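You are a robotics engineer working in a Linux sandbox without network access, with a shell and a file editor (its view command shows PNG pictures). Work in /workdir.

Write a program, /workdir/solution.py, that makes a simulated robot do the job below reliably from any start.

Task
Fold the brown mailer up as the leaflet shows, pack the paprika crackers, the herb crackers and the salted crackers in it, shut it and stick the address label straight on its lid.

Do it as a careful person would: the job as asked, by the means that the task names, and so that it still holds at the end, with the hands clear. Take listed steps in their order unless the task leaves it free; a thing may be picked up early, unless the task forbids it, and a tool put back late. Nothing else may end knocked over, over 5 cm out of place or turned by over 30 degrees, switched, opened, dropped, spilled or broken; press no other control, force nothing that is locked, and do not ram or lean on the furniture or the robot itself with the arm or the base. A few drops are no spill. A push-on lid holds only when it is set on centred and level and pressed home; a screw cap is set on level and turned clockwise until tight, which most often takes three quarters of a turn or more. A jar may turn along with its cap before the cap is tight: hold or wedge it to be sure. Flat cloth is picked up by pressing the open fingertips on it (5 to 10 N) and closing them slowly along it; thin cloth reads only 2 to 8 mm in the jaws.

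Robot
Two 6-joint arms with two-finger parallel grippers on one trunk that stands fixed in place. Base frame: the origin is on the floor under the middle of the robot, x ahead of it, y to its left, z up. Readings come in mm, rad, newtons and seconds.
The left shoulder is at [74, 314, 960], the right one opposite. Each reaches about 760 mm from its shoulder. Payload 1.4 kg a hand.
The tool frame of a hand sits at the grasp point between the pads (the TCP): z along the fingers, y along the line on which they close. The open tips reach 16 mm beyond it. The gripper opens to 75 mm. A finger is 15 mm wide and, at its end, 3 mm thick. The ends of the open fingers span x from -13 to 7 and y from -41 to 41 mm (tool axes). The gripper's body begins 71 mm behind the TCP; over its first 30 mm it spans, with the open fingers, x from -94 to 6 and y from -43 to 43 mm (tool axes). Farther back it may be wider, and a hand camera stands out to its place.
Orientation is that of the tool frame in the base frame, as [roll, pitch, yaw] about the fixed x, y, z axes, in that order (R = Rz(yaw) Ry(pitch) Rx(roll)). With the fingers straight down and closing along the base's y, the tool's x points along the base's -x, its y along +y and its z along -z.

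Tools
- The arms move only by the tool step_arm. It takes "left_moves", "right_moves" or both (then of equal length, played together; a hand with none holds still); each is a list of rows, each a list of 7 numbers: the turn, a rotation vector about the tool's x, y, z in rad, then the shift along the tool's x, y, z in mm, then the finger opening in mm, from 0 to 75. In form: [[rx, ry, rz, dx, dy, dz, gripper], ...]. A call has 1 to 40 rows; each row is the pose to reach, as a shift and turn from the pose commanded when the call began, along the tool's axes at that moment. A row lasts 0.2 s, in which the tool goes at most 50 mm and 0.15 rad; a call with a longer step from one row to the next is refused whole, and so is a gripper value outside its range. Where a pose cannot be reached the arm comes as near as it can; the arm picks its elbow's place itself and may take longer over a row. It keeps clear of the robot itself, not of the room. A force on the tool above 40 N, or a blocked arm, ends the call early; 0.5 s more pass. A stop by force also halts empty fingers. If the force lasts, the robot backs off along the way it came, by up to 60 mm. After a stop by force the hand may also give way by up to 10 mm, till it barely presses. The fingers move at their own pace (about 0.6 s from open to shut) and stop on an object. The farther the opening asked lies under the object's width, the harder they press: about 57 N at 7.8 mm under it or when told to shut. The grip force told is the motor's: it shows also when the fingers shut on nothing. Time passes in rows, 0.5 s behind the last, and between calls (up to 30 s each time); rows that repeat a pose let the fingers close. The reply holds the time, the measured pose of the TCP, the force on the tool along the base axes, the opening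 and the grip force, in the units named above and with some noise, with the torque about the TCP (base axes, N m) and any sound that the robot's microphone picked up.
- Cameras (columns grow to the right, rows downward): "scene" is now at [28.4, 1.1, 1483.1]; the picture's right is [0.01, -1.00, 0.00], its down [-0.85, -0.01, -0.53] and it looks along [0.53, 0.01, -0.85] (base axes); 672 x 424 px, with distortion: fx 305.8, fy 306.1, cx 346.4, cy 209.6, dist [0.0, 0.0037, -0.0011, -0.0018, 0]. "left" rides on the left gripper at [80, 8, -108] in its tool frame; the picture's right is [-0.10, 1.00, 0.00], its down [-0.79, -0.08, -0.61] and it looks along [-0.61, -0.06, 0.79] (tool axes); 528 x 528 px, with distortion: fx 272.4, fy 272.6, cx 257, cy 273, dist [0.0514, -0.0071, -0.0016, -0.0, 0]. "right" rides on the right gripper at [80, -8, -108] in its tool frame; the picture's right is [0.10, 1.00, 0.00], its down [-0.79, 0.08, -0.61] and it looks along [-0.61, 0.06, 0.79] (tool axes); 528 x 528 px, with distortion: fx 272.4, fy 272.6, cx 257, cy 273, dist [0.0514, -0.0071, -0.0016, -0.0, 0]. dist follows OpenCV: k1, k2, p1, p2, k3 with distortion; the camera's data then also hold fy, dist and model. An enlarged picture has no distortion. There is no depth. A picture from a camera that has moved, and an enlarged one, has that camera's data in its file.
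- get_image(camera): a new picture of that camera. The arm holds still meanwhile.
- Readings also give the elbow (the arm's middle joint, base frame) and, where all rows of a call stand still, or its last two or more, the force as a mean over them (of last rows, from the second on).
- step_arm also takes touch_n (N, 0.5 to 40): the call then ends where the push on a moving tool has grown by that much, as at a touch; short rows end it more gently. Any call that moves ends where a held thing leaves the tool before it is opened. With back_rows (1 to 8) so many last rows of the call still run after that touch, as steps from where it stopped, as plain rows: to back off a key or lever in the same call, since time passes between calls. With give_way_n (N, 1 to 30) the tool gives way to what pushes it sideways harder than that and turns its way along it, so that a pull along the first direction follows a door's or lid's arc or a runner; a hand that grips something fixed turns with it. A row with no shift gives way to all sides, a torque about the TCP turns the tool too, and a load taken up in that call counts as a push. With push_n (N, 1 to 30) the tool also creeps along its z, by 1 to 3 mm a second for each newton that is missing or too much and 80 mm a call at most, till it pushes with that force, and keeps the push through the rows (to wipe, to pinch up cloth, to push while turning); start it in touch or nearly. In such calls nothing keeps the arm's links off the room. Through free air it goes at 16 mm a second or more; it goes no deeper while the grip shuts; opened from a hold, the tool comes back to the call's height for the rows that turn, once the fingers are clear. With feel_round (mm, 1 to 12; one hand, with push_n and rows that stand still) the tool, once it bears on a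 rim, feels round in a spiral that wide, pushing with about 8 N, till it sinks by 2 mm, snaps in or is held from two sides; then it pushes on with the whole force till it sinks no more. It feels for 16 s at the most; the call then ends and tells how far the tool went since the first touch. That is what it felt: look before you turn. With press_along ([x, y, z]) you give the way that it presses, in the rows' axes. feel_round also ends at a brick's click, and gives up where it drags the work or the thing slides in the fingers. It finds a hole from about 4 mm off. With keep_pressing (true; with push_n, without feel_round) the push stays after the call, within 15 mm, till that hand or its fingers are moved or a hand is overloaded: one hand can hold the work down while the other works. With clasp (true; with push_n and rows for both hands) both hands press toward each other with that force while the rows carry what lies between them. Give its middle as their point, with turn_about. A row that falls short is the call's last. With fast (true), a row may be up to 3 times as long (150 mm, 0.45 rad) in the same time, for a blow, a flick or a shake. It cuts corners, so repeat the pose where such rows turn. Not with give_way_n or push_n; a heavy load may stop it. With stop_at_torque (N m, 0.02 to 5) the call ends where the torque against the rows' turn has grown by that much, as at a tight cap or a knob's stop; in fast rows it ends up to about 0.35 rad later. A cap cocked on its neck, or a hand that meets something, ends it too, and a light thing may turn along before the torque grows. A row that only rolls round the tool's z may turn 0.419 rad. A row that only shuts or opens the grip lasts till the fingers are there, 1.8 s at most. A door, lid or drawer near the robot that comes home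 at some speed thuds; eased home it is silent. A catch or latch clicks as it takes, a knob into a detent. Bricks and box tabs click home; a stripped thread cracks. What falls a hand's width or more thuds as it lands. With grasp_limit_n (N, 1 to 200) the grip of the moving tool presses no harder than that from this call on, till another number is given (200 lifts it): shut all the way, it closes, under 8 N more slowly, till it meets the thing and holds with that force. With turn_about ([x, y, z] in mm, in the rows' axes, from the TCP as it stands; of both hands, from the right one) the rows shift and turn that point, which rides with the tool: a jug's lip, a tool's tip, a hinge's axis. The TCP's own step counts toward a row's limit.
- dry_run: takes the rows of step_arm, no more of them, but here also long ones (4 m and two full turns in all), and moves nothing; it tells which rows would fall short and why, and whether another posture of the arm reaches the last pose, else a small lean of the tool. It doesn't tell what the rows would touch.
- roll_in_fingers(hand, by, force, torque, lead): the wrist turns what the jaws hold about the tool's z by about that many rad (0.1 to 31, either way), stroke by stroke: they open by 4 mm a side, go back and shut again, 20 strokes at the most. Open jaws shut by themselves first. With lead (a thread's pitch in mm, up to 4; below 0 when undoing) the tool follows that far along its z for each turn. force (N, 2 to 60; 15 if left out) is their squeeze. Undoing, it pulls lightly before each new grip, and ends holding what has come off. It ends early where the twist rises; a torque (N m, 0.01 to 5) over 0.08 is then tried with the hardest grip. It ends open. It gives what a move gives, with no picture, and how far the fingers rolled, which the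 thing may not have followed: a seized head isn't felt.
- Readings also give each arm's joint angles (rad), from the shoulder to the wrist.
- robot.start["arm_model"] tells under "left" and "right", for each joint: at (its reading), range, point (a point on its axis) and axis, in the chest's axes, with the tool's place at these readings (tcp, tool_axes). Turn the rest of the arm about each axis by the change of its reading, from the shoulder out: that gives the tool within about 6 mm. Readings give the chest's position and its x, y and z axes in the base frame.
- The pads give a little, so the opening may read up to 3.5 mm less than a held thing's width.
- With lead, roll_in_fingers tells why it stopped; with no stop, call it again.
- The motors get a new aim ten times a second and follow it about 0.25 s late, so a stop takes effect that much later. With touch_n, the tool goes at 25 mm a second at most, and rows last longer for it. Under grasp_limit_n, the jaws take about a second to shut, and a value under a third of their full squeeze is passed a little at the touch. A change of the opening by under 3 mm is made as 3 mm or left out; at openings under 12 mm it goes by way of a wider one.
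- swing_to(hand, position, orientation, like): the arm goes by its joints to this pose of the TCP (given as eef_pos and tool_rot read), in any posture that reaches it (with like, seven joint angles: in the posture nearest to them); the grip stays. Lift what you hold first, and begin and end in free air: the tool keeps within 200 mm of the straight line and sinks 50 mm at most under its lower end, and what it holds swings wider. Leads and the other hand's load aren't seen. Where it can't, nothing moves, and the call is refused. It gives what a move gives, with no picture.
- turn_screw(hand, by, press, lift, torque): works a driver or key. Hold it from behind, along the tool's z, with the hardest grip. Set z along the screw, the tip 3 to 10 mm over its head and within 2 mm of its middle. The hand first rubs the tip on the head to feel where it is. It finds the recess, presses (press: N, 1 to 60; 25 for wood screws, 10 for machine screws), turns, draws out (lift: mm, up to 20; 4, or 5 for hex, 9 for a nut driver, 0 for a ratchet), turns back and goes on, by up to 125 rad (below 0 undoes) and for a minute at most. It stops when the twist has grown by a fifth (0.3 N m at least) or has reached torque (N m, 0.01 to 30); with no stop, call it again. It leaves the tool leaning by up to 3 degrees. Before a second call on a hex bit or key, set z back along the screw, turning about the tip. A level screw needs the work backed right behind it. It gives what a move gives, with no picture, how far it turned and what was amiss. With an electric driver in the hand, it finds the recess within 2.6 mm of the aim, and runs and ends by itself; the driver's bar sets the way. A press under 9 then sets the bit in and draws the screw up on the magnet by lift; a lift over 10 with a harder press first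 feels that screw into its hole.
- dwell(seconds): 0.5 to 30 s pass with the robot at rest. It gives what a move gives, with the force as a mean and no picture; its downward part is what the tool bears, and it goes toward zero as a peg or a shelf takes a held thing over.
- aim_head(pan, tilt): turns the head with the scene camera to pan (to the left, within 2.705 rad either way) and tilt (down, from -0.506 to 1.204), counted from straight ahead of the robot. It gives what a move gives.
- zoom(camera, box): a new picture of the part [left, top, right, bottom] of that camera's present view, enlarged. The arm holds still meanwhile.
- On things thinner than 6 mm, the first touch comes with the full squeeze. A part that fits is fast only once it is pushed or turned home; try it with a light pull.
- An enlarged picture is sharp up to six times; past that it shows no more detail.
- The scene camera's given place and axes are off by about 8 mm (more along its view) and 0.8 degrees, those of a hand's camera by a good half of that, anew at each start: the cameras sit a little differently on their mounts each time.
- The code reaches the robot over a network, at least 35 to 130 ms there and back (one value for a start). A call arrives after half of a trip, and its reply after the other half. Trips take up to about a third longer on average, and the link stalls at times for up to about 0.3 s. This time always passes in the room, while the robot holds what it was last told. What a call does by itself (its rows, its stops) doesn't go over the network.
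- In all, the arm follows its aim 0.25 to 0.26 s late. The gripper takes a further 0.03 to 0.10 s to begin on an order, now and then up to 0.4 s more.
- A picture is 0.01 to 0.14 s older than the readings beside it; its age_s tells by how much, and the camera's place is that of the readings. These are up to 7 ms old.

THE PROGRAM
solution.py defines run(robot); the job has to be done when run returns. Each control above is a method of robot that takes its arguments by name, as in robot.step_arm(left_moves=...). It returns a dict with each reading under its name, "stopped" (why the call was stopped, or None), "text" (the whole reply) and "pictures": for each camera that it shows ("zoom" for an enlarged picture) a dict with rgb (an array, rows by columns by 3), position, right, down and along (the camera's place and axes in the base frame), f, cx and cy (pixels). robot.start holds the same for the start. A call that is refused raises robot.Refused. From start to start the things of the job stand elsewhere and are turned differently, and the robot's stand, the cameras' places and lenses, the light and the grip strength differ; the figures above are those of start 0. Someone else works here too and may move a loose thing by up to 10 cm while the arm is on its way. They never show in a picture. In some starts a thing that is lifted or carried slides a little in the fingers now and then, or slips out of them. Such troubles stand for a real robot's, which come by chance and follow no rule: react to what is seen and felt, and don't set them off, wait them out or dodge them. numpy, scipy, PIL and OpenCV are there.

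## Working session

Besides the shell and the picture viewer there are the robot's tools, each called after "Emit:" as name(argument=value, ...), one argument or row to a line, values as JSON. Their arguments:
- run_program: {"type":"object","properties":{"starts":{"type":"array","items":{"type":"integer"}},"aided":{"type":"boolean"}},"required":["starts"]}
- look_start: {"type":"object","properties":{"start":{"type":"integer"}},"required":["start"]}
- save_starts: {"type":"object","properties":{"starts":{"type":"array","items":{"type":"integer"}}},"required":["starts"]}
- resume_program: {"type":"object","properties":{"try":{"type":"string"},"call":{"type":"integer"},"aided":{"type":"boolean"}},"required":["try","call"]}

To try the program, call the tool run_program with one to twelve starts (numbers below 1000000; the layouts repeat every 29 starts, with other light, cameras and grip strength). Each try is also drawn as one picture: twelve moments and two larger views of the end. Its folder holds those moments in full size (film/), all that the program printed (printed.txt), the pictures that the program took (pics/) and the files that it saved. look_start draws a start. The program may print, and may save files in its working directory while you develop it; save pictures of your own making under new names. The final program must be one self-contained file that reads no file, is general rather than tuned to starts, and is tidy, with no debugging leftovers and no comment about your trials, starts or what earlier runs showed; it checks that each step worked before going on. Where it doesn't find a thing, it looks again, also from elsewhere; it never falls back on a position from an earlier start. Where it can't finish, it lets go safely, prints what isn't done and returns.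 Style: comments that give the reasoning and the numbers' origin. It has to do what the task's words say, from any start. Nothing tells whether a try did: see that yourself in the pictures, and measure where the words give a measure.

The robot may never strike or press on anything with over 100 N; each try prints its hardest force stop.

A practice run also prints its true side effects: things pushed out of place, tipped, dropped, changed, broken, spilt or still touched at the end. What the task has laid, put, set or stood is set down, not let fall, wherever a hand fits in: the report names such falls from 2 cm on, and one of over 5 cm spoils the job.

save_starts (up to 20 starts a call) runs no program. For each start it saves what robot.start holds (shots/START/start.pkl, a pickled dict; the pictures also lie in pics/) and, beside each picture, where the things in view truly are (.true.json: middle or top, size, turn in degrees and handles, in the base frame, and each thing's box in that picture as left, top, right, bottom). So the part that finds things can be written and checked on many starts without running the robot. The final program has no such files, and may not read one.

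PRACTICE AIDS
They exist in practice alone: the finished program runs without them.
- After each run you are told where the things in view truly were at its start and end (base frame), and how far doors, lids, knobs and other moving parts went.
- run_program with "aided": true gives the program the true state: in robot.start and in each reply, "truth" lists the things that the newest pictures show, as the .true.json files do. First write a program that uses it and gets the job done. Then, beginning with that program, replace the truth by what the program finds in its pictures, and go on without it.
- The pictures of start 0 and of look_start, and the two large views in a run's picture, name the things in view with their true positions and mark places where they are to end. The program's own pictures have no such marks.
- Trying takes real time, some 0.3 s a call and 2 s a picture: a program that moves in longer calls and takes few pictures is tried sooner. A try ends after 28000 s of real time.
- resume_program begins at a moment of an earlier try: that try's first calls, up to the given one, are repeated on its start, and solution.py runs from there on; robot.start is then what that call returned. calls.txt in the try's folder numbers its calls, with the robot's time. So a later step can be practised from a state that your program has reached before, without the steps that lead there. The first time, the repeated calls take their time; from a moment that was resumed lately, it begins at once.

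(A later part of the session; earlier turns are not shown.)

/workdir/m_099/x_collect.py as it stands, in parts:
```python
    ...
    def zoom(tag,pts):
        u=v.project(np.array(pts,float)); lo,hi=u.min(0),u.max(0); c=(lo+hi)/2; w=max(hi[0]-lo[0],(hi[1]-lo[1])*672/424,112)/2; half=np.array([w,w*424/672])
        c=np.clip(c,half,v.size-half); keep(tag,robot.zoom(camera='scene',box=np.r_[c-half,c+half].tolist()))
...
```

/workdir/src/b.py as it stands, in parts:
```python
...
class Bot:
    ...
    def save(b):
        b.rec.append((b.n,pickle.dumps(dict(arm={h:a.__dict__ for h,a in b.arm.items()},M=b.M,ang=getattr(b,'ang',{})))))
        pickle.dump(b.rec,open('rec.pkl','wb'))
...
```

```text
truly, at the end (base frame, mm): brown mailer middle [419.0, 4.0, 741.0], turned -82.0 degrees; salted crackers middle [419.0, 56.0, 752.0], turned -172.0 degrees; address label middle [418.0, -18.0, 799.0], turned -82.0 degrees; label feeder middle [477.0, -368.0, 777.0], turned -89.0 degrees; order tray middle [489.0, 359.0, 746.0], turned -87.0 degrees; brown mailer left wall top middle [405.0, 99.0, 799.0], turned to 92.6 degrees (shut 90.0, open 0.0); brown mailer right wall top middle [432.0, -90.0, 799.0], turned to 91.9 degrees (shut 90.0, open 0.0); brown mailer left outer wall middle [404.0, 102.0, 771.0], turned to 89.5 degrees (shut 90.0, open 0.0); brown mailer left inner wall middle [405.0, 95.0, 771.0], turned to 86.7 degrees (shut 90.0, open 0.0); brown mailer left lid wing middle [407.0, 86.0, 776.0], turned to 103.2 degrees (shut 90.0, open 0.0); brown mailer left front ear middle [373.0, 94.0, 770.0], turned to 89.5 degrees (shut 90.0, open 0.0); brown mailer right front ear middle [401.0, -94.0, 770.0], turned to 89.5 degrees (shut 90.0, open 0.0); brown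 mailer right outer wall middle [433.0, -93.0, 771.0], turned to 89.5 degrees (shut 90.0, open 0.0); brown mailer right lid wing middle [431.0, -82.0, 776.0], turned to 89.9 degrees (shut 90.0, open 0.0); brown mailer right inner wall middle [432.0, -86.0, 771.0], turned to 87.4 degrees (shut 90.0, open 0.0)
truly, parts that move: brown mailer right inner wall turns from 90 (shut) to 0 (open) degrees: 0 at the start, 0 to 111.6 on the way, 87.4 at the end; brown mailer right front ear turns from 90 (shut) to 0 (open) degrees: -0 at the start, -0 to 146.3 on the way, 89.5 at the end; brown mailer right wall top turns from 90 (shut) to 0 (open) degrees: 0 at the start, -0.2 to 97.8 on the way, 91.9 at the end; brown mailer right outer wall turns from 90 (shut) to 0 (open) degrees: -0 at the start, -1.6 to 90.5 on the way, 89.5 at the end; brown mailer right back ear turns from 90 (shut) to 0 (open) degrees: 0 at the start, -0.7 to 150.8 on the way, 89.5 at the end; brown mailer front wall turns from 90 (shut) to 0 (open) degrees: 0 at the start, -3.7 to 128.3 on the way, 89.2 at the end; brown mailer left inner wall turns from 90 (shut) to 0 (open) degrees: 0 at the start, 0 to 110.4 on the way, 86.7 at the end; brown mailer left wall top turns from 90 (shut) to 0 (open) degrees: 0 at the start, 0 to 98.6 on the way, 92.6 at the end
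The label lies 1.0 degrees from straight.
The mailer is packed, shut and labelled.

start 142: the program ran to its end; ended at 913 s after 439 calls; force stops 0; side effects: none; picture: runs/099_start142/film.png
truly, at the start (base frame, mm): brown mailer middle [424.0, 62.0, 741.0], turned -83.0 degrees; paprika crackers middle [524.0, 407.0, 753.0], turned 104.0 degrees; brown mailer inside top [428.0, 62.0, 743.0], turned -83.0 degrees; herb crackers middle [450.0, 392.0, 753.0], turned 97.0 degrees; salted crackers middle [377.0, 378.0, 753.0], turned 103.0 degrees; address label middle [404.0, -306.0, 815.0], turned -102.0 degrees; brown mailer right front ear middle [356.0, -68.0, 741.0], turned to -0.0 degrees (shut 90.0, open 0.0); brown mailer left inner wall middle [399.0, 252.0, 741.0], turned to 0.0 degrees (shut 90.0, open 0.0); brown mailer front wall middle [339.0, 51.0, 741.0], turned to 0.0 degrees (shut 90.0, open 0.0); brown mailer left wall top middle [403.0, 220.0, 741.0], turned to 0.0 degrees (shut 90.0, open 0.0); brown mailer left front ear middle [325.0, 170.0, 741.0], turned to -0.0 degrees (shut 90.0, open 0.0); brown mailer left outer wall middle [407.0, 188.0, 741.0], turned to -0.0 degrees (shut 90.0, open 0.0); order tray middle [450.0, 392.0, 746.0], turned 101.0 degrees; brown mailer right outer wall middle [440.0, -65.0, 741.0], turned to -0.0 degrees (shut 90.0, open 0.0); brown mailer right wall top middle [444.0, -97.0, 741.0], turned to 0.0 degrees (shut 90.0, open 0.0); brown mailer right inner wall middle [449.0, -128.0, 741.0], turned to 0.0 degrees (shut 90.0, open 0.0)
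truly, at the end (base frame, mm): brown mailer middle [425.0, 3.0, 741.0], turned -79.0 degrees; salted crackers middle [422.0, 48.0, 752.0], turned -170.0 degrees; address label middle [430.0, -20.0, 799.0], turned -79.0 degrees; spice jar middle [276.0, -519.0, 1340.0], turned -167.0 degrees; label feeder middle [446.0, -315.0, 777.0], turned -102.0 degrees; order tray middle [451.0, 392.0, 746.0], turned 101.0 degrees; spice jar middle [173.0, -522.0, 1340.0], turned -177.0 degrees; brown mailer left wall top middle [407.0, 96.0, 799.0], turned to 91.4 degrees (shut 90.0, open 0.0); brown mailer right wall top middle [443.0, -91.0, 799.0], turned to 92.1 degrees (shut 90.0, open 0.0); brown mailer left outer wall middle [406.0, 100.0, 771.0], turned to 89.5 degrees (shut 90.0, open 0.0); brown mailer left inner wall middle [408.0, 93.0, 771.0], turned to 87.9 degrees (shut 90.0, open 0.0); brown mailer right front ear middle [412.0, -97.0, 770.0], turned to 89.5 degrees (shut 90.0, open 0.0); brown mailer left lid wing middle [410.0, 84.0, 776.0], turned to 103.2 degrees (shut 90.0, open 0.0); brown mailer left front ear middle [375.0, 90.0, 770.0], turned to 89.5 degrees (shut 90.0, open 0.0); brown mailer right outer wall middle [444.0, -94.0, 771.0], turned to 89.5 degrees (shut 90.0, open 0.0); brown mailer right lid wing middle [442.0, -82.0, 776.0], turned to 90.9 degrees (shut 90.0, open 0.0)
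truly, parts that move: brown mailer right front ear turns from 90 (shut) to 0 (open) degrees: -0 at the start, -0 to 144.6 on the way, 89.5 at the end; brown mailer left inner wall turns from 90 (shut) to 0 (open) degrees: 0 at the start, 0 to 110.4 on the way, 87.9 at the end; brown mailer front wall turns from 90 (shut) to 0 (open) degrees: 0 at the start, -6.1 to 129.2 on the way, 89.2 at the end; brown mailer left wall top turns from 90 (shut) to 0 (open) degrees: 0 at the start, -0.2 to 96.6 on the way, 91.4 at the end; brown mailer left front ear turns from 90 (shut) to 0 (open) degrees: -0 at the start, -0 to 147 on the way, 89.5 at the end; brown mailer left outer wall turns from 90 (shut) to 0 (open) degrees: -0 at the start, -2.9 to 90.5 on the way, 89.5 at the end; brown mailer right outer wall turns from 90 (shut) to 0 (open) degrees: -0 at the start, -0.5 to 90.4 on the way, 89.5 at the end; brown mailer right wall top turns from 90 (shut) to 0 (open) degrees: 0 at the start, 0 to 98.5 on the way, 92.1 at the end
fold the lid's flaps: the right hand has not got what it should hold
fold the lid's flaps: the right hand has not got what it should hold
The label lies 0.5 degrees from straight.
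The mailer is packed, shut and labelled.

start 145: the program ran to its end; ended at 757 s after 391 calls; force stops 0; side effects: none; picture: runs/099_start145/film.png
truly, at the start (base frame, mm): brown mailer middle [451.0, -2.0, 741.0], turned -77.0 degrees; paprika crackers middle [433.0, 319.0, 753.0], turned -85.0 degrees; brown mailer inside top [455.0, -1.0, 743.0], turned -77.0 degrees; herb crackers middle [508.0, 321.0, 753.0], turned -92.0 degrees; salted crackers middle [582.0, 324.0, 753.0], turned -86.0 degrees; address label middle [492.0, -350.0, 815.0], turned -90.0 degrees; label feeder middle [535.0, -350.0, 777.0], turned -90.0 degrees; brown mailer right front ear middle [397.0, -138.0, 741.0], turned to -0.0 degrees (shut 90.0, open 0.0); brown mailer right inner wall middle [495.0, -188.0, 741.0], turned to 0.0 degrees (shut 90.0, open 0.0); brown mailer right wall top middle [488.0, -157.0, 741.0], turned to 0.0 degrees (shut 90.0, open 0.0); brown mailer right outer wall middle [480.0, -126.0, 741.0], turned to -0.0 degrees (shut 90.0, open 0.0); order tray middle [508.0, 321.0, 746.0], turned -88.0 degrees; brown mailer left inner wall middle [406.0, 185.0, 741.0], turned to 0.0 degrees (shut 90.0, open 0.0)
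truly, at the end (base frame, mm): brown mailer middle [432.0, -18.0, 741.0], turned -84.0 degrees; salted crackers middle [444.0, 31.0, 752.0], turned 5.0 degrees; address label middle [437.0, -39.0, 799.0], turned -84.0 degrees; label feeder middle [535.0, -350.0, 777.0], turned -90.0 degrees; order tray middle [508.0, 321.0, 746.0], turned -88.0 degrees; brown mailer right wall top middle [442.0, -113.0, 799.0], turned to 92.5 degrees (shut 90.0, open 0.0); brown mailer right front ear middle [410.0, -116.0, 770.0], turned to 89.5 degrees (shut 90.0, open 0.0); brown mailer right outer wall middle [443.0, -116.0, 771.0], turned to 89.5 degrees (shut 90.0, open 0.0); brown mailer right lid wing middle [442.0, -105.0, 776.0], turned to 89.1 degrees (shut 90.0, open 0.0); brown mailer right inner wall middle [442.0, -109.0, 771.0], turned to 86.8 degrees (shut 90.0, open 0.0); brown mailer left wall top middle [422.0, 77.0, 799.0], turned to 91.9 degrees (shut 90.0, open 0.0); bag of roasted peanuts middle [86.0, -578.0, 1385.0], turned 179.0 degrees; brown mailer left outer wall middle [422.0, 80.0, 771.0], turned to 89.5 degrees (shut 90.0, open 0.0); brown mailer left front ear middle [391.0, 73.0, 770.0], turned to 89.5 degrees (shut 90.0, open 0.0); brown mailer left inner wall middle [423.0, 73.0, 771.0], turned to 87.4 degrees (shut 90.0, open 0.0)
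truly, parts that move: brown mailer right front ear turns from 90 (shut) to 0 (open) degrees: -0 at the start, -0 to 146.4 on the way, 89.5 at the end; brown mailer right inner wall turns from 90 (shut) to 0 (open) degrees: 0 at the start, 0 to 108.9 on the way, 86.8 at the end; brown mailer right wall top turns from 90 (shut) to 0 (open) degrees: 0 at the start, 0 to 97 on the way, 92.5 at the end; brown mailer right outer wall turns from 90 (shut) to 0 (open) degrees: -0 at the start, -0 to 90.3 on the way, 89.5 at the end; brown mailer left inner wall turns from 90 (shut) to 0 (open) degrees: 0 at the start, 0 to 112 on the way, 87.4 at the end; brown mailer left wall top turns from 90 (shut) to 0 (open) degrees: 0 at the start, -0.2 to 98.4 on the way, 91.9 at the end; brown mailer left outer wall turns from 90 (shut) to 0 (open) degrees: -0 at the start, -1.7 to 90.5 on the way, 89.5 at the end; brown mailer left back ear turns from 90 (shut) to 0 (open) degrees: 0 at the start, -1.2 to 151.8 on the way, 89.5 at the end
The label lies 0.5 degrees from straight.
The mailer is packed, shut and labelled.

start 146: the program ran to its end; ended at 766 s after 382 calls; force stops 0; side effects: none; picture: runs/099_start146/film.png
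truly, at the start (base frame, mm): brown mailer middle [408.0, -48.0, 741.0], turned -93.0 degrees; paprika crackers middle [403.0, 325.0, 753.0], turned -85.0 degrees; brown mailer inside top [412.0, -48.0, 743.0], turned -93.0 degrees; herb crackers middle [478.0, 328.0, 753.0], turned -92.0 degrees; salted crackers middle [553.0, 331.0, 753.0], turned -86.0 degrees; address label middle [424.0, -404.0, 815.0], turned -94.0 degrees; brown mailer front wall middle [323.0, -44.0, 741.0], turned to 0.0 degrees (shut 90.0, open 0.0); brown mailer right front ear middle [319.0, -164.0, 741.0], turned to -0.0 degrees (shut 90.0, open 0.0); brown mailer right outer wall middle [402.0, -175.0, 741.0], turned to -0.0 degrees (shut 90.0, open 0.0); brown mailer right wall top middle [401.0, -208.0, 741.0], turned to 0.0 degrees (shut 90.0, open 0.0); brown mailer left front ear middle [329.0, 76.0, 741.0], turned to -0.0 degrees (shut 90.0, open 0.0); brown mailer right inner wall middle [400.0, -239.0, 741.0], turned to 0.0 degrees (shut 90.0, open 0.0); brown mailer back wall middle [494.0, -52.0, 741.0], turned to -0.0 degrees (shut 90.0, open 0.0); brown mailer right back ear middle [487.0, -171.0, 741.0], turned to 0.0 degrees (shut 90.0, open 0.0); brown mailer left outer wall middle [414.0, 80.0, 741.0], turned to -0.0 degrees (shut 90.0, open 0.0); brown mailer left inner wall middle [417.0, 144.0, 741.0], turned to 0.0 degrees (shut 90.0, open 0.0)
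truly, at the end (base frame, mm): brown mailer middle [429.0, -12.0, 741.0], turned -86.0 degrees; salted crackers middle [436.0, 39.0, 752.0], turned 4.0 degrees; address label middle [431.0, -34.0, 799.0], turned -86.0 degrees; label feeder middle [467.0, -407.0, 777.0], turned -94.0 degrees; order tray middle [478.0, 328.0, 746.0], turned -88.0 degrees; spice jar middle [173.0, -623.0, 1340.0], turned -177.0 degrees; brown mailer right wall top middle [436.0, -107.0, 799.0], turned to 92.0 degrees (shut 90.0, open 0.0); brown mailer left wall top middle [422.0, 83.0, 799.0], turned to 93.0 degrees (shut 90.0, open 0.0); brown mailer right front ear middle [404.0, -109.0, 769.0], turned to 89.5 degrees (shut 90.0, open 0.0); brown mailer right outer wall middle [437.0, -110.0, 771.0], turned to 89.5 degrees (shut 90.0, open 0.0); brown mailer right lid wing middle [436.0, -98.0, 776.0], turned to 89.9 degrees (shut 90.0, open 0.0); brown mailer right inner wall middle [436.0, -103.0, 771.0], turned to 87.3 degrees (shut 90.0, open 0.0); brown mailer left outer wall middle [422.0, 87.0, 771.0], turned to 89.5 degrees (shut 90.0, open 0.0); brown mailer left front ear middle [391.0, 81.0, 769.0], turned to 89.5 degrees (shut 90.0, open 0.0); brown mailer left inner wall middle [423.0, 80.0, 771.0], turned to 86.3 degrees (shut 90.0, open 0.0); brown mailer left lid wing middle [424.0, 70.0, 776.0], turned to 103.2 degrees (shut 90.0, open 0.0)
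truly, parts that move: brown mailer front wall turns from 90 (shut) to 0 (open) degrees: 0 at the start, -4.4 to 128.1 on the way, 89.2 at the end; brown mailer right front ear turns from 90 (shut) to 0 (open) degrees: -0 at the start, -0 to 146.6 on the way, 89.5 at the end; brown mailer right outer wall turns from 90 (shut) to 0 (open) degrees: -0 at the start, -0.3 to 90.5 on the way, 89.5 at the end; brown mailer right wall top turns from 90 (shut) to 0 (open) degrees: 0 at the start, -0.1 to 97.6 on the way, 92 at the end; brown mailer left front ear turns from 90 (shut) to 0 (open) degrees: -0 at the start, -0 to 144.2 on the way, 89.5 at the end; brown mailer right inner wall turns from 90 (shut) to 0 (open) degrees: 0 at the start, 0 to 110.2 on the way, 87.3 at the end; brown mailer back wall turns from 90 (shut) to 0 (open) degrees: -0 at the start, -1.6 to 91.3 on the way, 91.2 at the end; brown mailer right back ear turns from 90 (shut) to 0 (open) degrees: 0 at the start, 0 to 146.5 on the way, 89.5 at the end
The label lies 0.9 degrees from straight.
The mailer is packed, shut and labelled.
```

```bash
cd /workdir; for f in runs/099_*; do echo $f $(stat -c '%w | %y' $f | sed 's/\.[0-9]* +0000//g'); done; cat runs/099_start157/printed.txt; tail -45 runs/099_start157/calls.txt | cut -c1-150; sed -n 215,361p m/k_job.py
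```

```text
runs/099_start135 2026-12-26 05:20:52 | 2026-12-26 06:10:06
runs/099_start136 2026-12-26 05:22:53 | 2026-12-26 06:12:10
runs/099_start137 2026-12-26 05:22:42 | 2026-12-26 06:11:21
runs/099_start138 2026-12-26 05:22:53 | 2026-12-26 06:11:58
runs/099_start139 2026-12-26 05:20:53 | 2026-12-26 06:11:08
runs/099_start140 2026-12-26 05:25:32 | 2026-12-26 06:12:05
runs/099_start141 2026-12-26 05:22:53 | 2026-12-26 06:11:07
runs/099_start142 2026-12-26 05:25:41 | 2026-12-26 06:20:11
runs/099_start145 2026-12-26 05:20:54 | 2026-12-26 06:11:49
runs/099_start146 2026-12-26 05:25:59 | 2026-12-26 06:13:01
runs/099_start157 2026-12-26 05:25:16 | 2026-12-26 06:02:02
runs/099_start178 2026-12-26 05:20:51 | 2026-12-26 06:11:08
pack cracker box 2: the herb crackers have got out of reach
pack cracker box 2: the herb crackers have got out of reach
pack cracker box 2: the herb crackers have got out of reach
pack cracker box 2: the herb crackers have got out of reach
Not done: pack cracker box 2, pack cracker box 3, fold the lid's flaps, shut the lid, stick the label on
246 510.6 s zoom
247 513.4 s step_arm
248 513.5 s get_image
249 514.4 s step_arm
250 515.9 s step_arm
251 517.5 s step_arm
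252 520.1 s step_arm
253 521.0 s step_arm
254 521.1 s zoom
255 521.4 s zoom
256 521.9 s get_image
257 522.2 s zoom
258 522.5 s zoom
259 525.2 s step_arm
260 525.4 s get_image
261 526.3 s step_arm
262 527.7 s step_arm
263 529.4 s step_arm
264 532.1 s step_arm
265 533.0 s step_arm
266 533.1 s zoom
267 533.6 s zoom
268 534.1 s get_image
269 534.5 s zoom
270 534.7 s zoom
271 537.5 s step_arm
272 537.7 s get_image
273 538.6 s step_arm
274 540.1 s step_arm
275 541.8 s step_arm
276 544.5 s step_arm
277 545.3 s step_arm
278 545.5 s zoom
279 546.0 s zoom
280 546.5 s get_image
281 546.9 s zoom
282 547.1 s zoom
283 549.9 s step_arm
284 550.0 s get_image
285 551.0 s step_arm
286 552.4 s step_arm
287 554.1 s step_arm
288 556.9 s step_arm
289 557.8 s step_arm
290 557.9 s zoom
        x, y = np.mgrid[-45:46:5, 76:94:0.5]
        points = np.stack([np.dstack([x, s * y, np.full_like(x, LID_TOP)]) for s in SIDE.values()])
        light = np.stack([sample(view.logs().mean(-1), view.project(side @ self.axes.T + self.origin)) for side in points])
        darker = light[..., y[0] < 83].min(-1) - light[..., y[0] > 85].min(-1)
        return np.percentile(darker, 20, axis=1).min() > 0.5

    def find_label(self):
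        rough = find_feeder(self.overview(), self.table_z, self.edge_x)
        if rough is not None:
            height = self.table_z + FEEDER[2]
            view = self.zoom_on(np.r_[rough[:2], height][None], 70)
            place, share = fit_rectangle(view, view.logs().mean(-1), rough, LABEL, height * Z)
            if share > 0.6:
                self.locate_feeder(place)
                return place
        raise Trouble('the label is not to be seen')

    def label_ahead(self, hand, place):
        """Whether the hand's own camera sees the label at this place; from the head, the hand hides it."""
        view = self.hand_view(hand)
        seen, share = fit_rectangle(view, view.logs().mean(-1), place, LABEL, (self.table_z + FEEDER[2]) * Z)
        return share > 0.4 and norm(seen[:2] - place[:2]) < 6

    def label_in_jaws(self, hand):
        """How far the label sits from where the jaws took it: along, across, and turned."""
        way, axes = self.waypoint(hand, self.true_joints(hand), 0), self.axes @ rot(Y, LABEL_TILT + 1)
        middle = self.origin + self.axes @ way.P + (BITE - 12) * axes[:, 0]  # it droops, and so looks 12 mm nearer
        view = self.zoom_on(middle[None], 90)
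        place, share = fit_rectangle(view, view.logs().min(-1), np.zeros(3), LABEL, middle, axes, 14)
        return place if share > 0.4 else None

    def find_label_on_lid(self):
        spot = self.origin + self.axes @ LABEL_SPOT
        view = self.zoom_on(spot[None], 80)
        meant = np.r_[spot[:2], self.place[2]]
        place, share = fit_rectangle(view, view.logs().min(-1), meant, LABEL, spot[2] * Z, reach=15)
        inside = cover(centred(*LABEL - 10)) @ rot(Z, place[2]).T + [*place[:2], spot[2]]
        red, _, blue = sample(view.logs(), view.project(inside[None]))[0].T
        return place if share > 0.5 and np.median(red - blue) < 0.35 else None  # the card's is about 0.65

    def release(self):
        for hand in SIDE:
            if self.holds[hand]:
                let_go(self, hand, 40, 70)
                self.move(hand)

    def back_off(self, hand):
        """Unload the hand, open jaws that may hold something, and leave along the fingers' line or else upward."""
        arm, width = self.arms[hand], self.width(hand)
        opening = min(75, width + 24) if width > 1.3 else arm.row.opening
        for ways in ([at()], [at(opening=opening)] * 3):
            with suppress(Trouble):
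                self.go({hand: ways})
        try:
            self.go({hand: [drawn_back(self.aim(hand), 70)]}, 20)
        except Trouble:
            self.go({hand: [shifted(self.aim(hand), 70 * Z)]}, 20)

    def recover(self):
        """Back the working hand off, then the one that holds the mailer; park both and look at what there is."""
        for hand in sorted(SIDE, key=lambda hand: bool(self.holds[hand])):
            arm = self.arms[hand]
            if arm.burden and arm.burden.name in BOXES and not BOX_WIDTH[0] < self.width(hand) < BOX_WIDTH[1]:
                arm.burden = None
            with suppress(Trouble):
                if self.holds[hand] == 'lid and wing':
                    (drop_lid if self.angles['lid'] > 15 else leave_lid)(self, hand)
                elif not arm.burden and not arm.parked:
                    self.back_off(hand)
                self.move(hand)
            self.holds[hand] = None
        self.angles['base'] = 0
        self.park()
        self.look_afresh()

    def finish(self):
        """Leave the hands empty and clear; what is still carried goes back to where it was taken."""
        for hand, arm in self.arms.items():
            if arm.burden:
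                way = self.waypoint(hand, arm.burden.taken_at, 0)
                self.move(hand, shifted(way, 60 * Z))
                self.go({hand: [way]}, 10)
                arm.burden = None
                let_go(self, hand, 62, 70)
        self.release()
        self.park()

    def first_steps(self, slack=0):
        """The leaflet's steps: name, work, and how to tell that it is done. Nothing holds these first folds but their
        creases. Within a step, the sides are taken in the order that needs the fewest handovers."""
        a, one, two = self.angles, self.lead, other(self.lead)

        def stands(wall, angle):
            """Once one of its ears is in, a wall cannot be bent further anyway."""
            return a[wall] > angle - slack or max(a[f'{hand} {wall} ear'] for hand in SIDE) > EAR_IN
        steps = [('survey the table', type(self).survey, self.eyes is not None),
                 ('raise the back wall', partial(raise_back, hand=one), stands('back', 52)),
                 ('raise the front wall', partial(raise_front, hand=one), stands('front', 65))]
        steps += [(f'fold the {hand} ears in', partial(fold_ears, hand=hand),
                   min(a[hand + ' front ear'], a[hand + ' back ear']) > EAR_IN - slack) for hand in (one, two)]
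        raised = sum(flap_up(self, hand, slack) for hand in SIDE)
        return steps + [(f'raise side wall {k + 1}', raise_flap, raised > k) for k in range(2)]

    def steps(self):
        a, steps = self.angles, self.first_steps()
        steps += [(f'roll side wall {k + 1} over', roll_side, len(self.rolled) > k) for k in range(2)]
        steps += [(f'pack cracker box {k + 1}', pack_one, len(self.packed) > k) for k in range(len(BOXES))]
        flaps = self.tucked and a['tuck'] > 38 and min(a['left wing'], a['right wing']) > 75
        return steps + [("fold the lid's flaps", prepare_lid, flaps), ('shut the lid', shut, self.closed),
                        ('stick the label on', put_label_on, self.labelled)]


def attempt(name, work, *args):
    """Whatever goes wrong, the program has to go on, if only to let go safely."""
    try:
        work(*args)
    except Exception as trouble:
        print(f'{name}: {trouble}')
        return False
    return True


def try_step(job, k):
    name, work, _ = job.steps()[k]
    if not attempt(name, work, job):
        attempt('back off', job.recover)
    return job.steps()[k][2]


def work_through(job, tries=4):
    left = tries
    while left and job.progress < len(job.steps()):
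        if try_step(job, job.progress):
            job.progress, left = job.progress + 1, tries
            continue
        left -= 1
        for k in range(min(job.progress, len(job.first_steps()))):  # an earlier fold may have come undone
            if left and not job.first_steps(SLACK)[k][2]:
                try_step(job, k)
    attempt('clear the hands', job.finish)


def run(robot):
    job = Job(robot)
    work_through(job)
    undone = [name for name, _, _ in job.steps()[job.progress:]]
    print('Not done: ' + ', '.join(undone) if undone else 'The mailer is packed, shut and labelled.')
```

View /workdir/runs/099_start157/film.png

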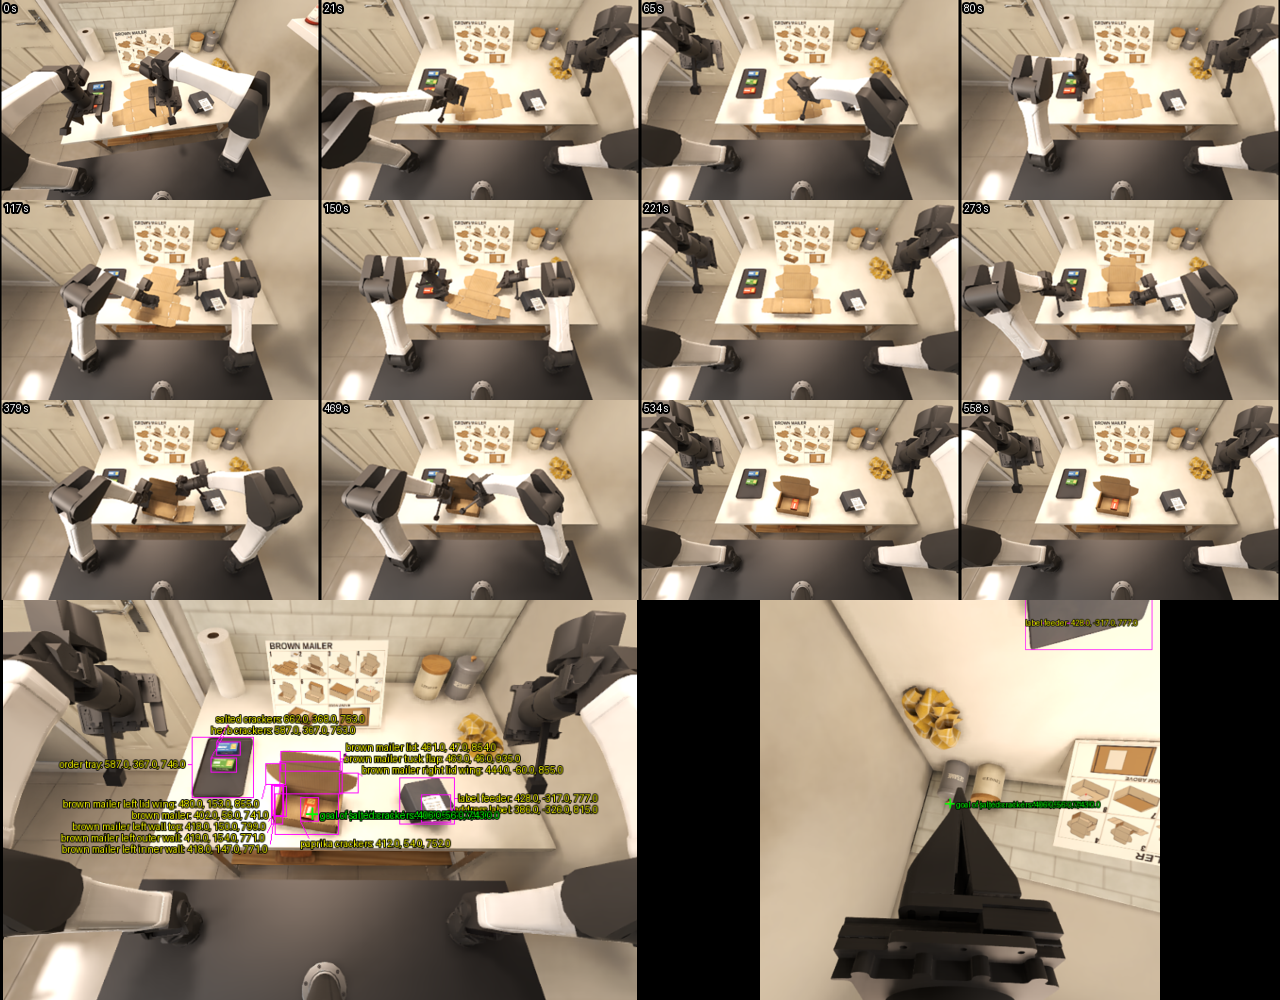

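View /workdir/runs/099_start142/film.png

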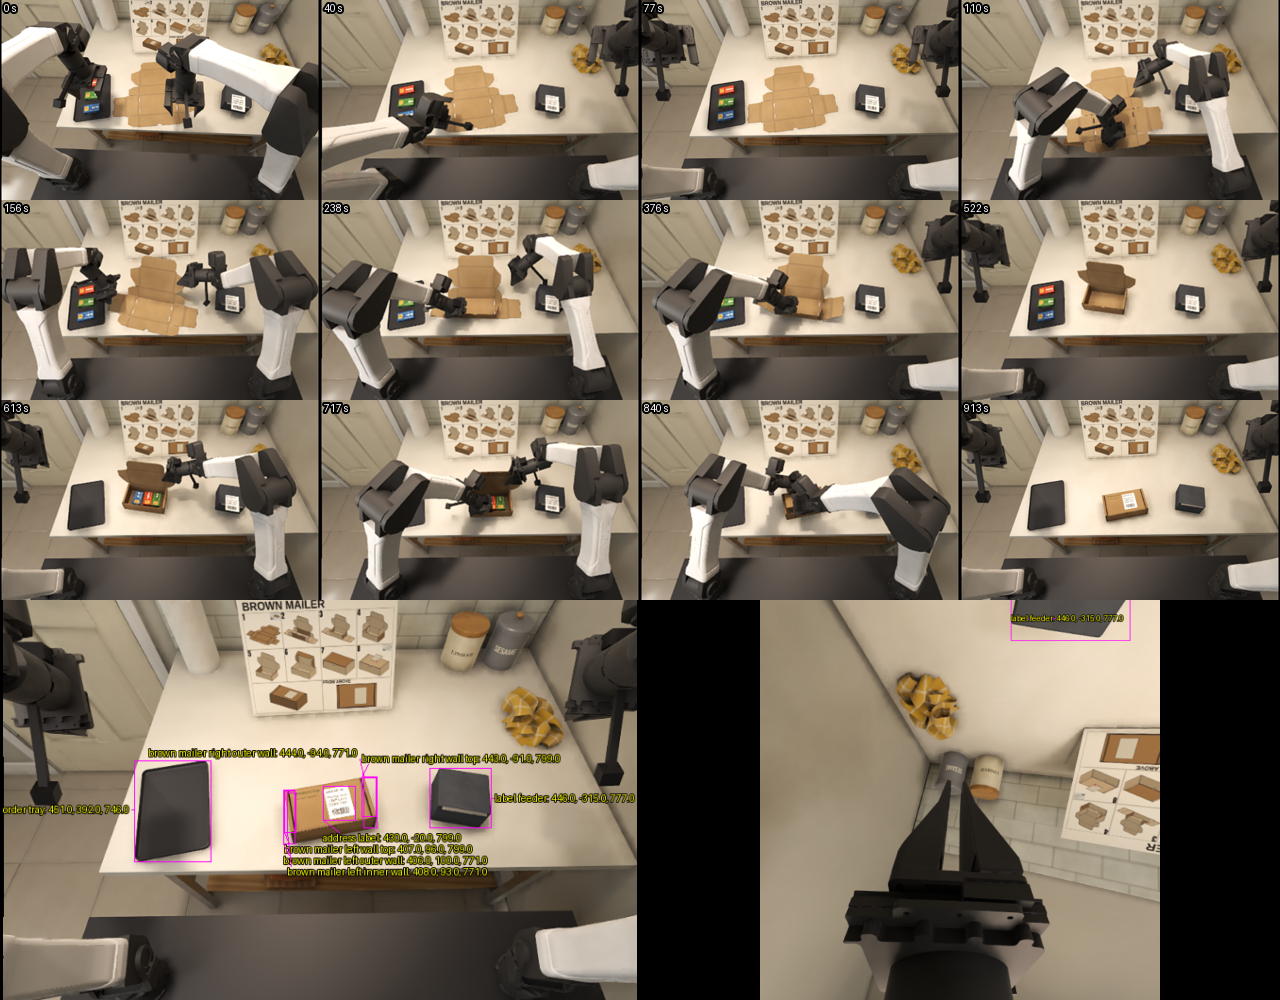

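```bash
cd /workdir; cat fake.py; python3 - <<'E'
from PIL import Image, ImageDraw
import glob
ns=[178,135,136,137,138,139,140,141,142,145,146]
W=Image.new('RGB',(4*420,3*420))
for i,n in enumerate(ns):
    z=sorted(glob.glob(f'runs/099_start{n}/pics/*zoom.png'))
    im=Image.open(z[-1]).convert('RGB'); im.thumbnail((420,420)); ImageDraw.Draw(im).text((4,4),str(n),fill=(255,0,0))
    W.paste(im,(i%4*420,i//4*420))
W.save('pics/end099.png')
E
ls runs/099_start135/film; ls runs/099_start157/pics | tail -24
```

```text
exec(open('ld.py').read())
import json,traceback
EDGE=dict(zip(range(15),[335,285,335,285,285,285,335,285,235,335,235,285,285,335,335]))
LAB=[(492,-350,-90),(424,-404,-94),(420,-218,-96),(426,-414,-91),(426,-313,-87),(442,-450,-90),(455,-264,-96),(401,-464,-95),(392,-450,-90),(443,-384,-73),(378,-371,-82),(411,-412,-89),(386,-326,-77),(481,-458,-88),(422,-237,-91)]
BL=[(451,-2,13),(408,-48,-3),(477,116,8),(434,-57,4),(426,41,-11),(450,-120,0),(477,101,15),(409,-101,22),(393,-52,4),(451,20,-8),(350,-6,4),(387,-7,13),(426,37,7),(455,-81,-6),(468,118,5)]
class R0:
    Refused=KeyError
    def __init__(s,k): s.start=pickle.load(open(f'shots/{k}/start.pkl','rb'))
_cheap=cheapest
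class Fake(Job):
    def setup(s,k):
        T=json.load(open(glob.glob(f'shots/{k}/pics/*scene*.true.json')[0])); T=T if isinstance(T,list) else T.get('things',T)
        s.bx={t['name'].split()[0]:np.array([*t['centre'][:2],744,t['yaw']]) for t in T if 'crackers' in t['name']}
        s.place=np.array(BL[k],float); s.edge_x=EDGE[k]; s.lab=np.array(LAB[k])+[0,0,90.]; s.eyes=True; s.t=0; s.out=[]; s.mm=0; s.progress=1
        d=s.bx['salted']-s.bx['paprika']; s.things['tray']=Block(np.r_[s.bx['herb'][:2],751],rot(Z,np.degrees(np.arctan2(d[1],d[0]))),TRAY/2); s.locate_feeder(s.lab)
        s.things['leaflet']=Block(np.array([(s.card()@s.axes.T+s.origin)[:,0].max()+145,s.place[1],890]),np.eye(3),np.array([100,240,150]))
        for h,a in s.arms.items(): a.rest_at(park_joints(a.side),75)
        s.lead=choose_lead(s)
    def look(s,*d): s.t+=.7
    def expect_grip(s,*a): s.heard+='click'
    def expect_at(s,*a): pass
    def stays_put(s): return True
    def label_in_jaws(s,h): return np.zeros(3)
    def width(s,h): return 9
    def overview(s): pass
    def locate_tray(s): pass
    def stray_box(s): pass
    def find_label_on_lid(s): s.ll=getattr(s,'ll',0)+1; return s.place if s.ll>1 else None
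    def find_box(s,n): return s.bx[n]
    def find_box_below(s,n,b): return b
    def find_label(s): return s.lab
    def label_ahead(s,*a): return True
    def slits_show(s): return True
    def carry(s,*a): super().carry(*a); s.out.append('->(%d,%d,%d)'%tuple(s.place))
    def joints_for(s,h,w):
        try: q=super().joints_for(h,w)
        except Trouble: s.note('REACH',0); return s.arms[h].row.q
        e=np.degrees(norm(log_rot(s.arms[h].pose(q)[1]@(s.axes@w.R).T)))
        if e>3: s.note('limit',-e)
        return q
    def note(s,what,v):
        f=[x.name for x in traceback.extract_stack() if x.filename[-10:] in('g_walls.py','h_sides.py','/i_pack.py') and x.name not in('take','let_go','bring','bring_and','<lambda>','bear','work')]
        k=what+'@'+(f[-1] if f else '?'); s.worst[k]=min(s.worst.get(k,99),v)
    def send(s,rows,opt):
        s.heard+='click'; n=len(next(iter(rows.values()))); s.t+=.2*n+.6; B={}
        for h,a in s.arms.items():
            r=rows.get(h,[a.row]*n); B[h]=a.balls(np.array([x.q for x in r]),[x.opening for x in r]); a.row=r[-1]
            if h in rows:
                for k,bl in dict(s.things,trunk=TRUNK).items():
                    g=(block_gap(B[h],bl)-RADII).min()
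                    if g<(15 if k=='trunk' else 4) and not (k=='tray' and len(s.rolled)==2) : s.note(k,g)
                g=(np.where(NEAR_TIP,99,block_gap(B[h],Block(np.array([s.edge_x+400,0,700]),np.eye(3),np.array([400,900,40]))))-RADII).min()
                if g<3: s.note('table',g)
        g=arms_gap(B['left'],B['right']).min()
        if g<3: s.note('arms',g)
        for h,r in rows.items():
            g=(block_gap(arm_balls(SIDE[h],np.array([x.command for x in r]),[x.opening for x in r]),TRUNK)-RADII).min()
            if g<14: s.note('GUARD',g)
        s.reply=dict(s.reply,stopped=None); return n
_pull=pull_closer
def pull_closer(job,box): _pull(job,box); box[0]-=np.clip(box[0]-535,40,130)-14; job.out.append('PULL')
def cheapest(job,r,p):
    x=_cheap(job,r,p); job.cost=x[1]; return x
_bp=best_place
def best_place(job,work,places=None):
    x=_bp(job,work,places)
    if x[1]>60 or os.environ.get("ALL"):
        r=Rehearsal(job); work(r); pl=x[0]; A=rot(Z,pl[2]); O=np.r_[pl[:2],740]; o=[]; BB={}
        for h in SIDE:
            idx=[i for i,m in enumerate(r.moments) if h in m]; W=[r.moments[i][h] for i in idx]
            if not W: continue
            q,room=job.arms[h].solve(O+np.array([w.P for w in W])@A.T,A@np.array([w.R for w in W])); i=room.argmin(); m=np.minimum(q[i]-LOWEST,HIGHEST-q[i])
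            if room[i]<.2: o.append('%s:j%s=%.2f@%d/%d'%(h[0],m.argmin() if m.min()<=room[i]+1e-6 else 'E',room[i],idx[i],len(r.moments)))
            B=job.arms[h].balls(q,[w.opening for w in W]); BB[h]=dict(zip(idx,B))
            for k,bl in dict(job.things,trunk=TRUNK).items():
                g=(block_gap(B,bl)-RADII).min(1)
                if g.min()<14: o.append('%s:%s=%d@%d'%(h[0],k,g.min(),idx[g.argmin()]))
        if len(BB)==2:
            g={i:arms_gap(BB['left'][i],BB['right'][i]) for i in BB['left'] if i in BB['right']}
            if g and min(g.values())<5: o.append('arms=%d@%d'%(min(g.values()),min(g,key=g.get)))
        for ang in (job.angles,r.angles):
          for k,bl in job.things.items():
            g=block_gap(card_points(ang)@A.T+O,bl).min()
            if g<10: o.append('card:%s=%d'%(k,g))
        job.out.append('[%d %s]'%(x[1],' '.join(dict.fromkeys(o))))
    return x
EDGE[27]=195; LAB+=[None]*12+[(281,-518,-84)]; BL+=[None]*12+[(335,-104,0)]
EDGE[28]=285; LAB+=[(434,-407,-90)]; BL+=[(418,-8,17)]
for k in (range(15) if len(sys.argv)<2 else map(int,sys.argv[1:])):
    j=Fake(R0(k)); j.setup(k); print('== layout',k,BL[k],'edge',EDGE[k],'label',LAB[k]); c0=time.process_time()
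    for it in range(int(os.environ.get("N",22))):
        if j.progress>=len(j.steps()): break
        name,work,_=j.steps()[j.progress]; j.worst={}; j.out=[]; t=j.t; c=time.process_time(); work(j); j.progress+=bool(j.steps()[j.progress][2])
        if j.out or j.worst: print('  %-12s %3ds+%2d'%(' '.join(w[:5] for w in name.split() if w!='the')[:16],j.t-t,time.process_time()-c),*j.out,*['%s=%d'%x for x in j.worst.items()])
    print('  total %d s + cpu %d'%(j.t,time.process_time()-c0))
00_0s.png
01_38s.png
02_70s.png
03_93s.png
04_136s.png
05_197s.png
06_278s.png
07_390s.png
08_508s.png
09_549s.png
10_644s.png
11_734s.png
309_zoom.json
309_zoom.png
310_scene.json
310_scene.png
311_zoom.json
311_zoom.png
312_zoom.json
312_zoom.png
314_left.json
314_left.png
320_zoom.json
320_zoom.png
321_zoom.json
321_zoom.png
322_scene.json
322_scene.png
323_zoom.json
323_zoom.png
324_zoom.json
324_zoom.png
326_left.json
326_left.png
332_zoom.json
332_zoom.png
```

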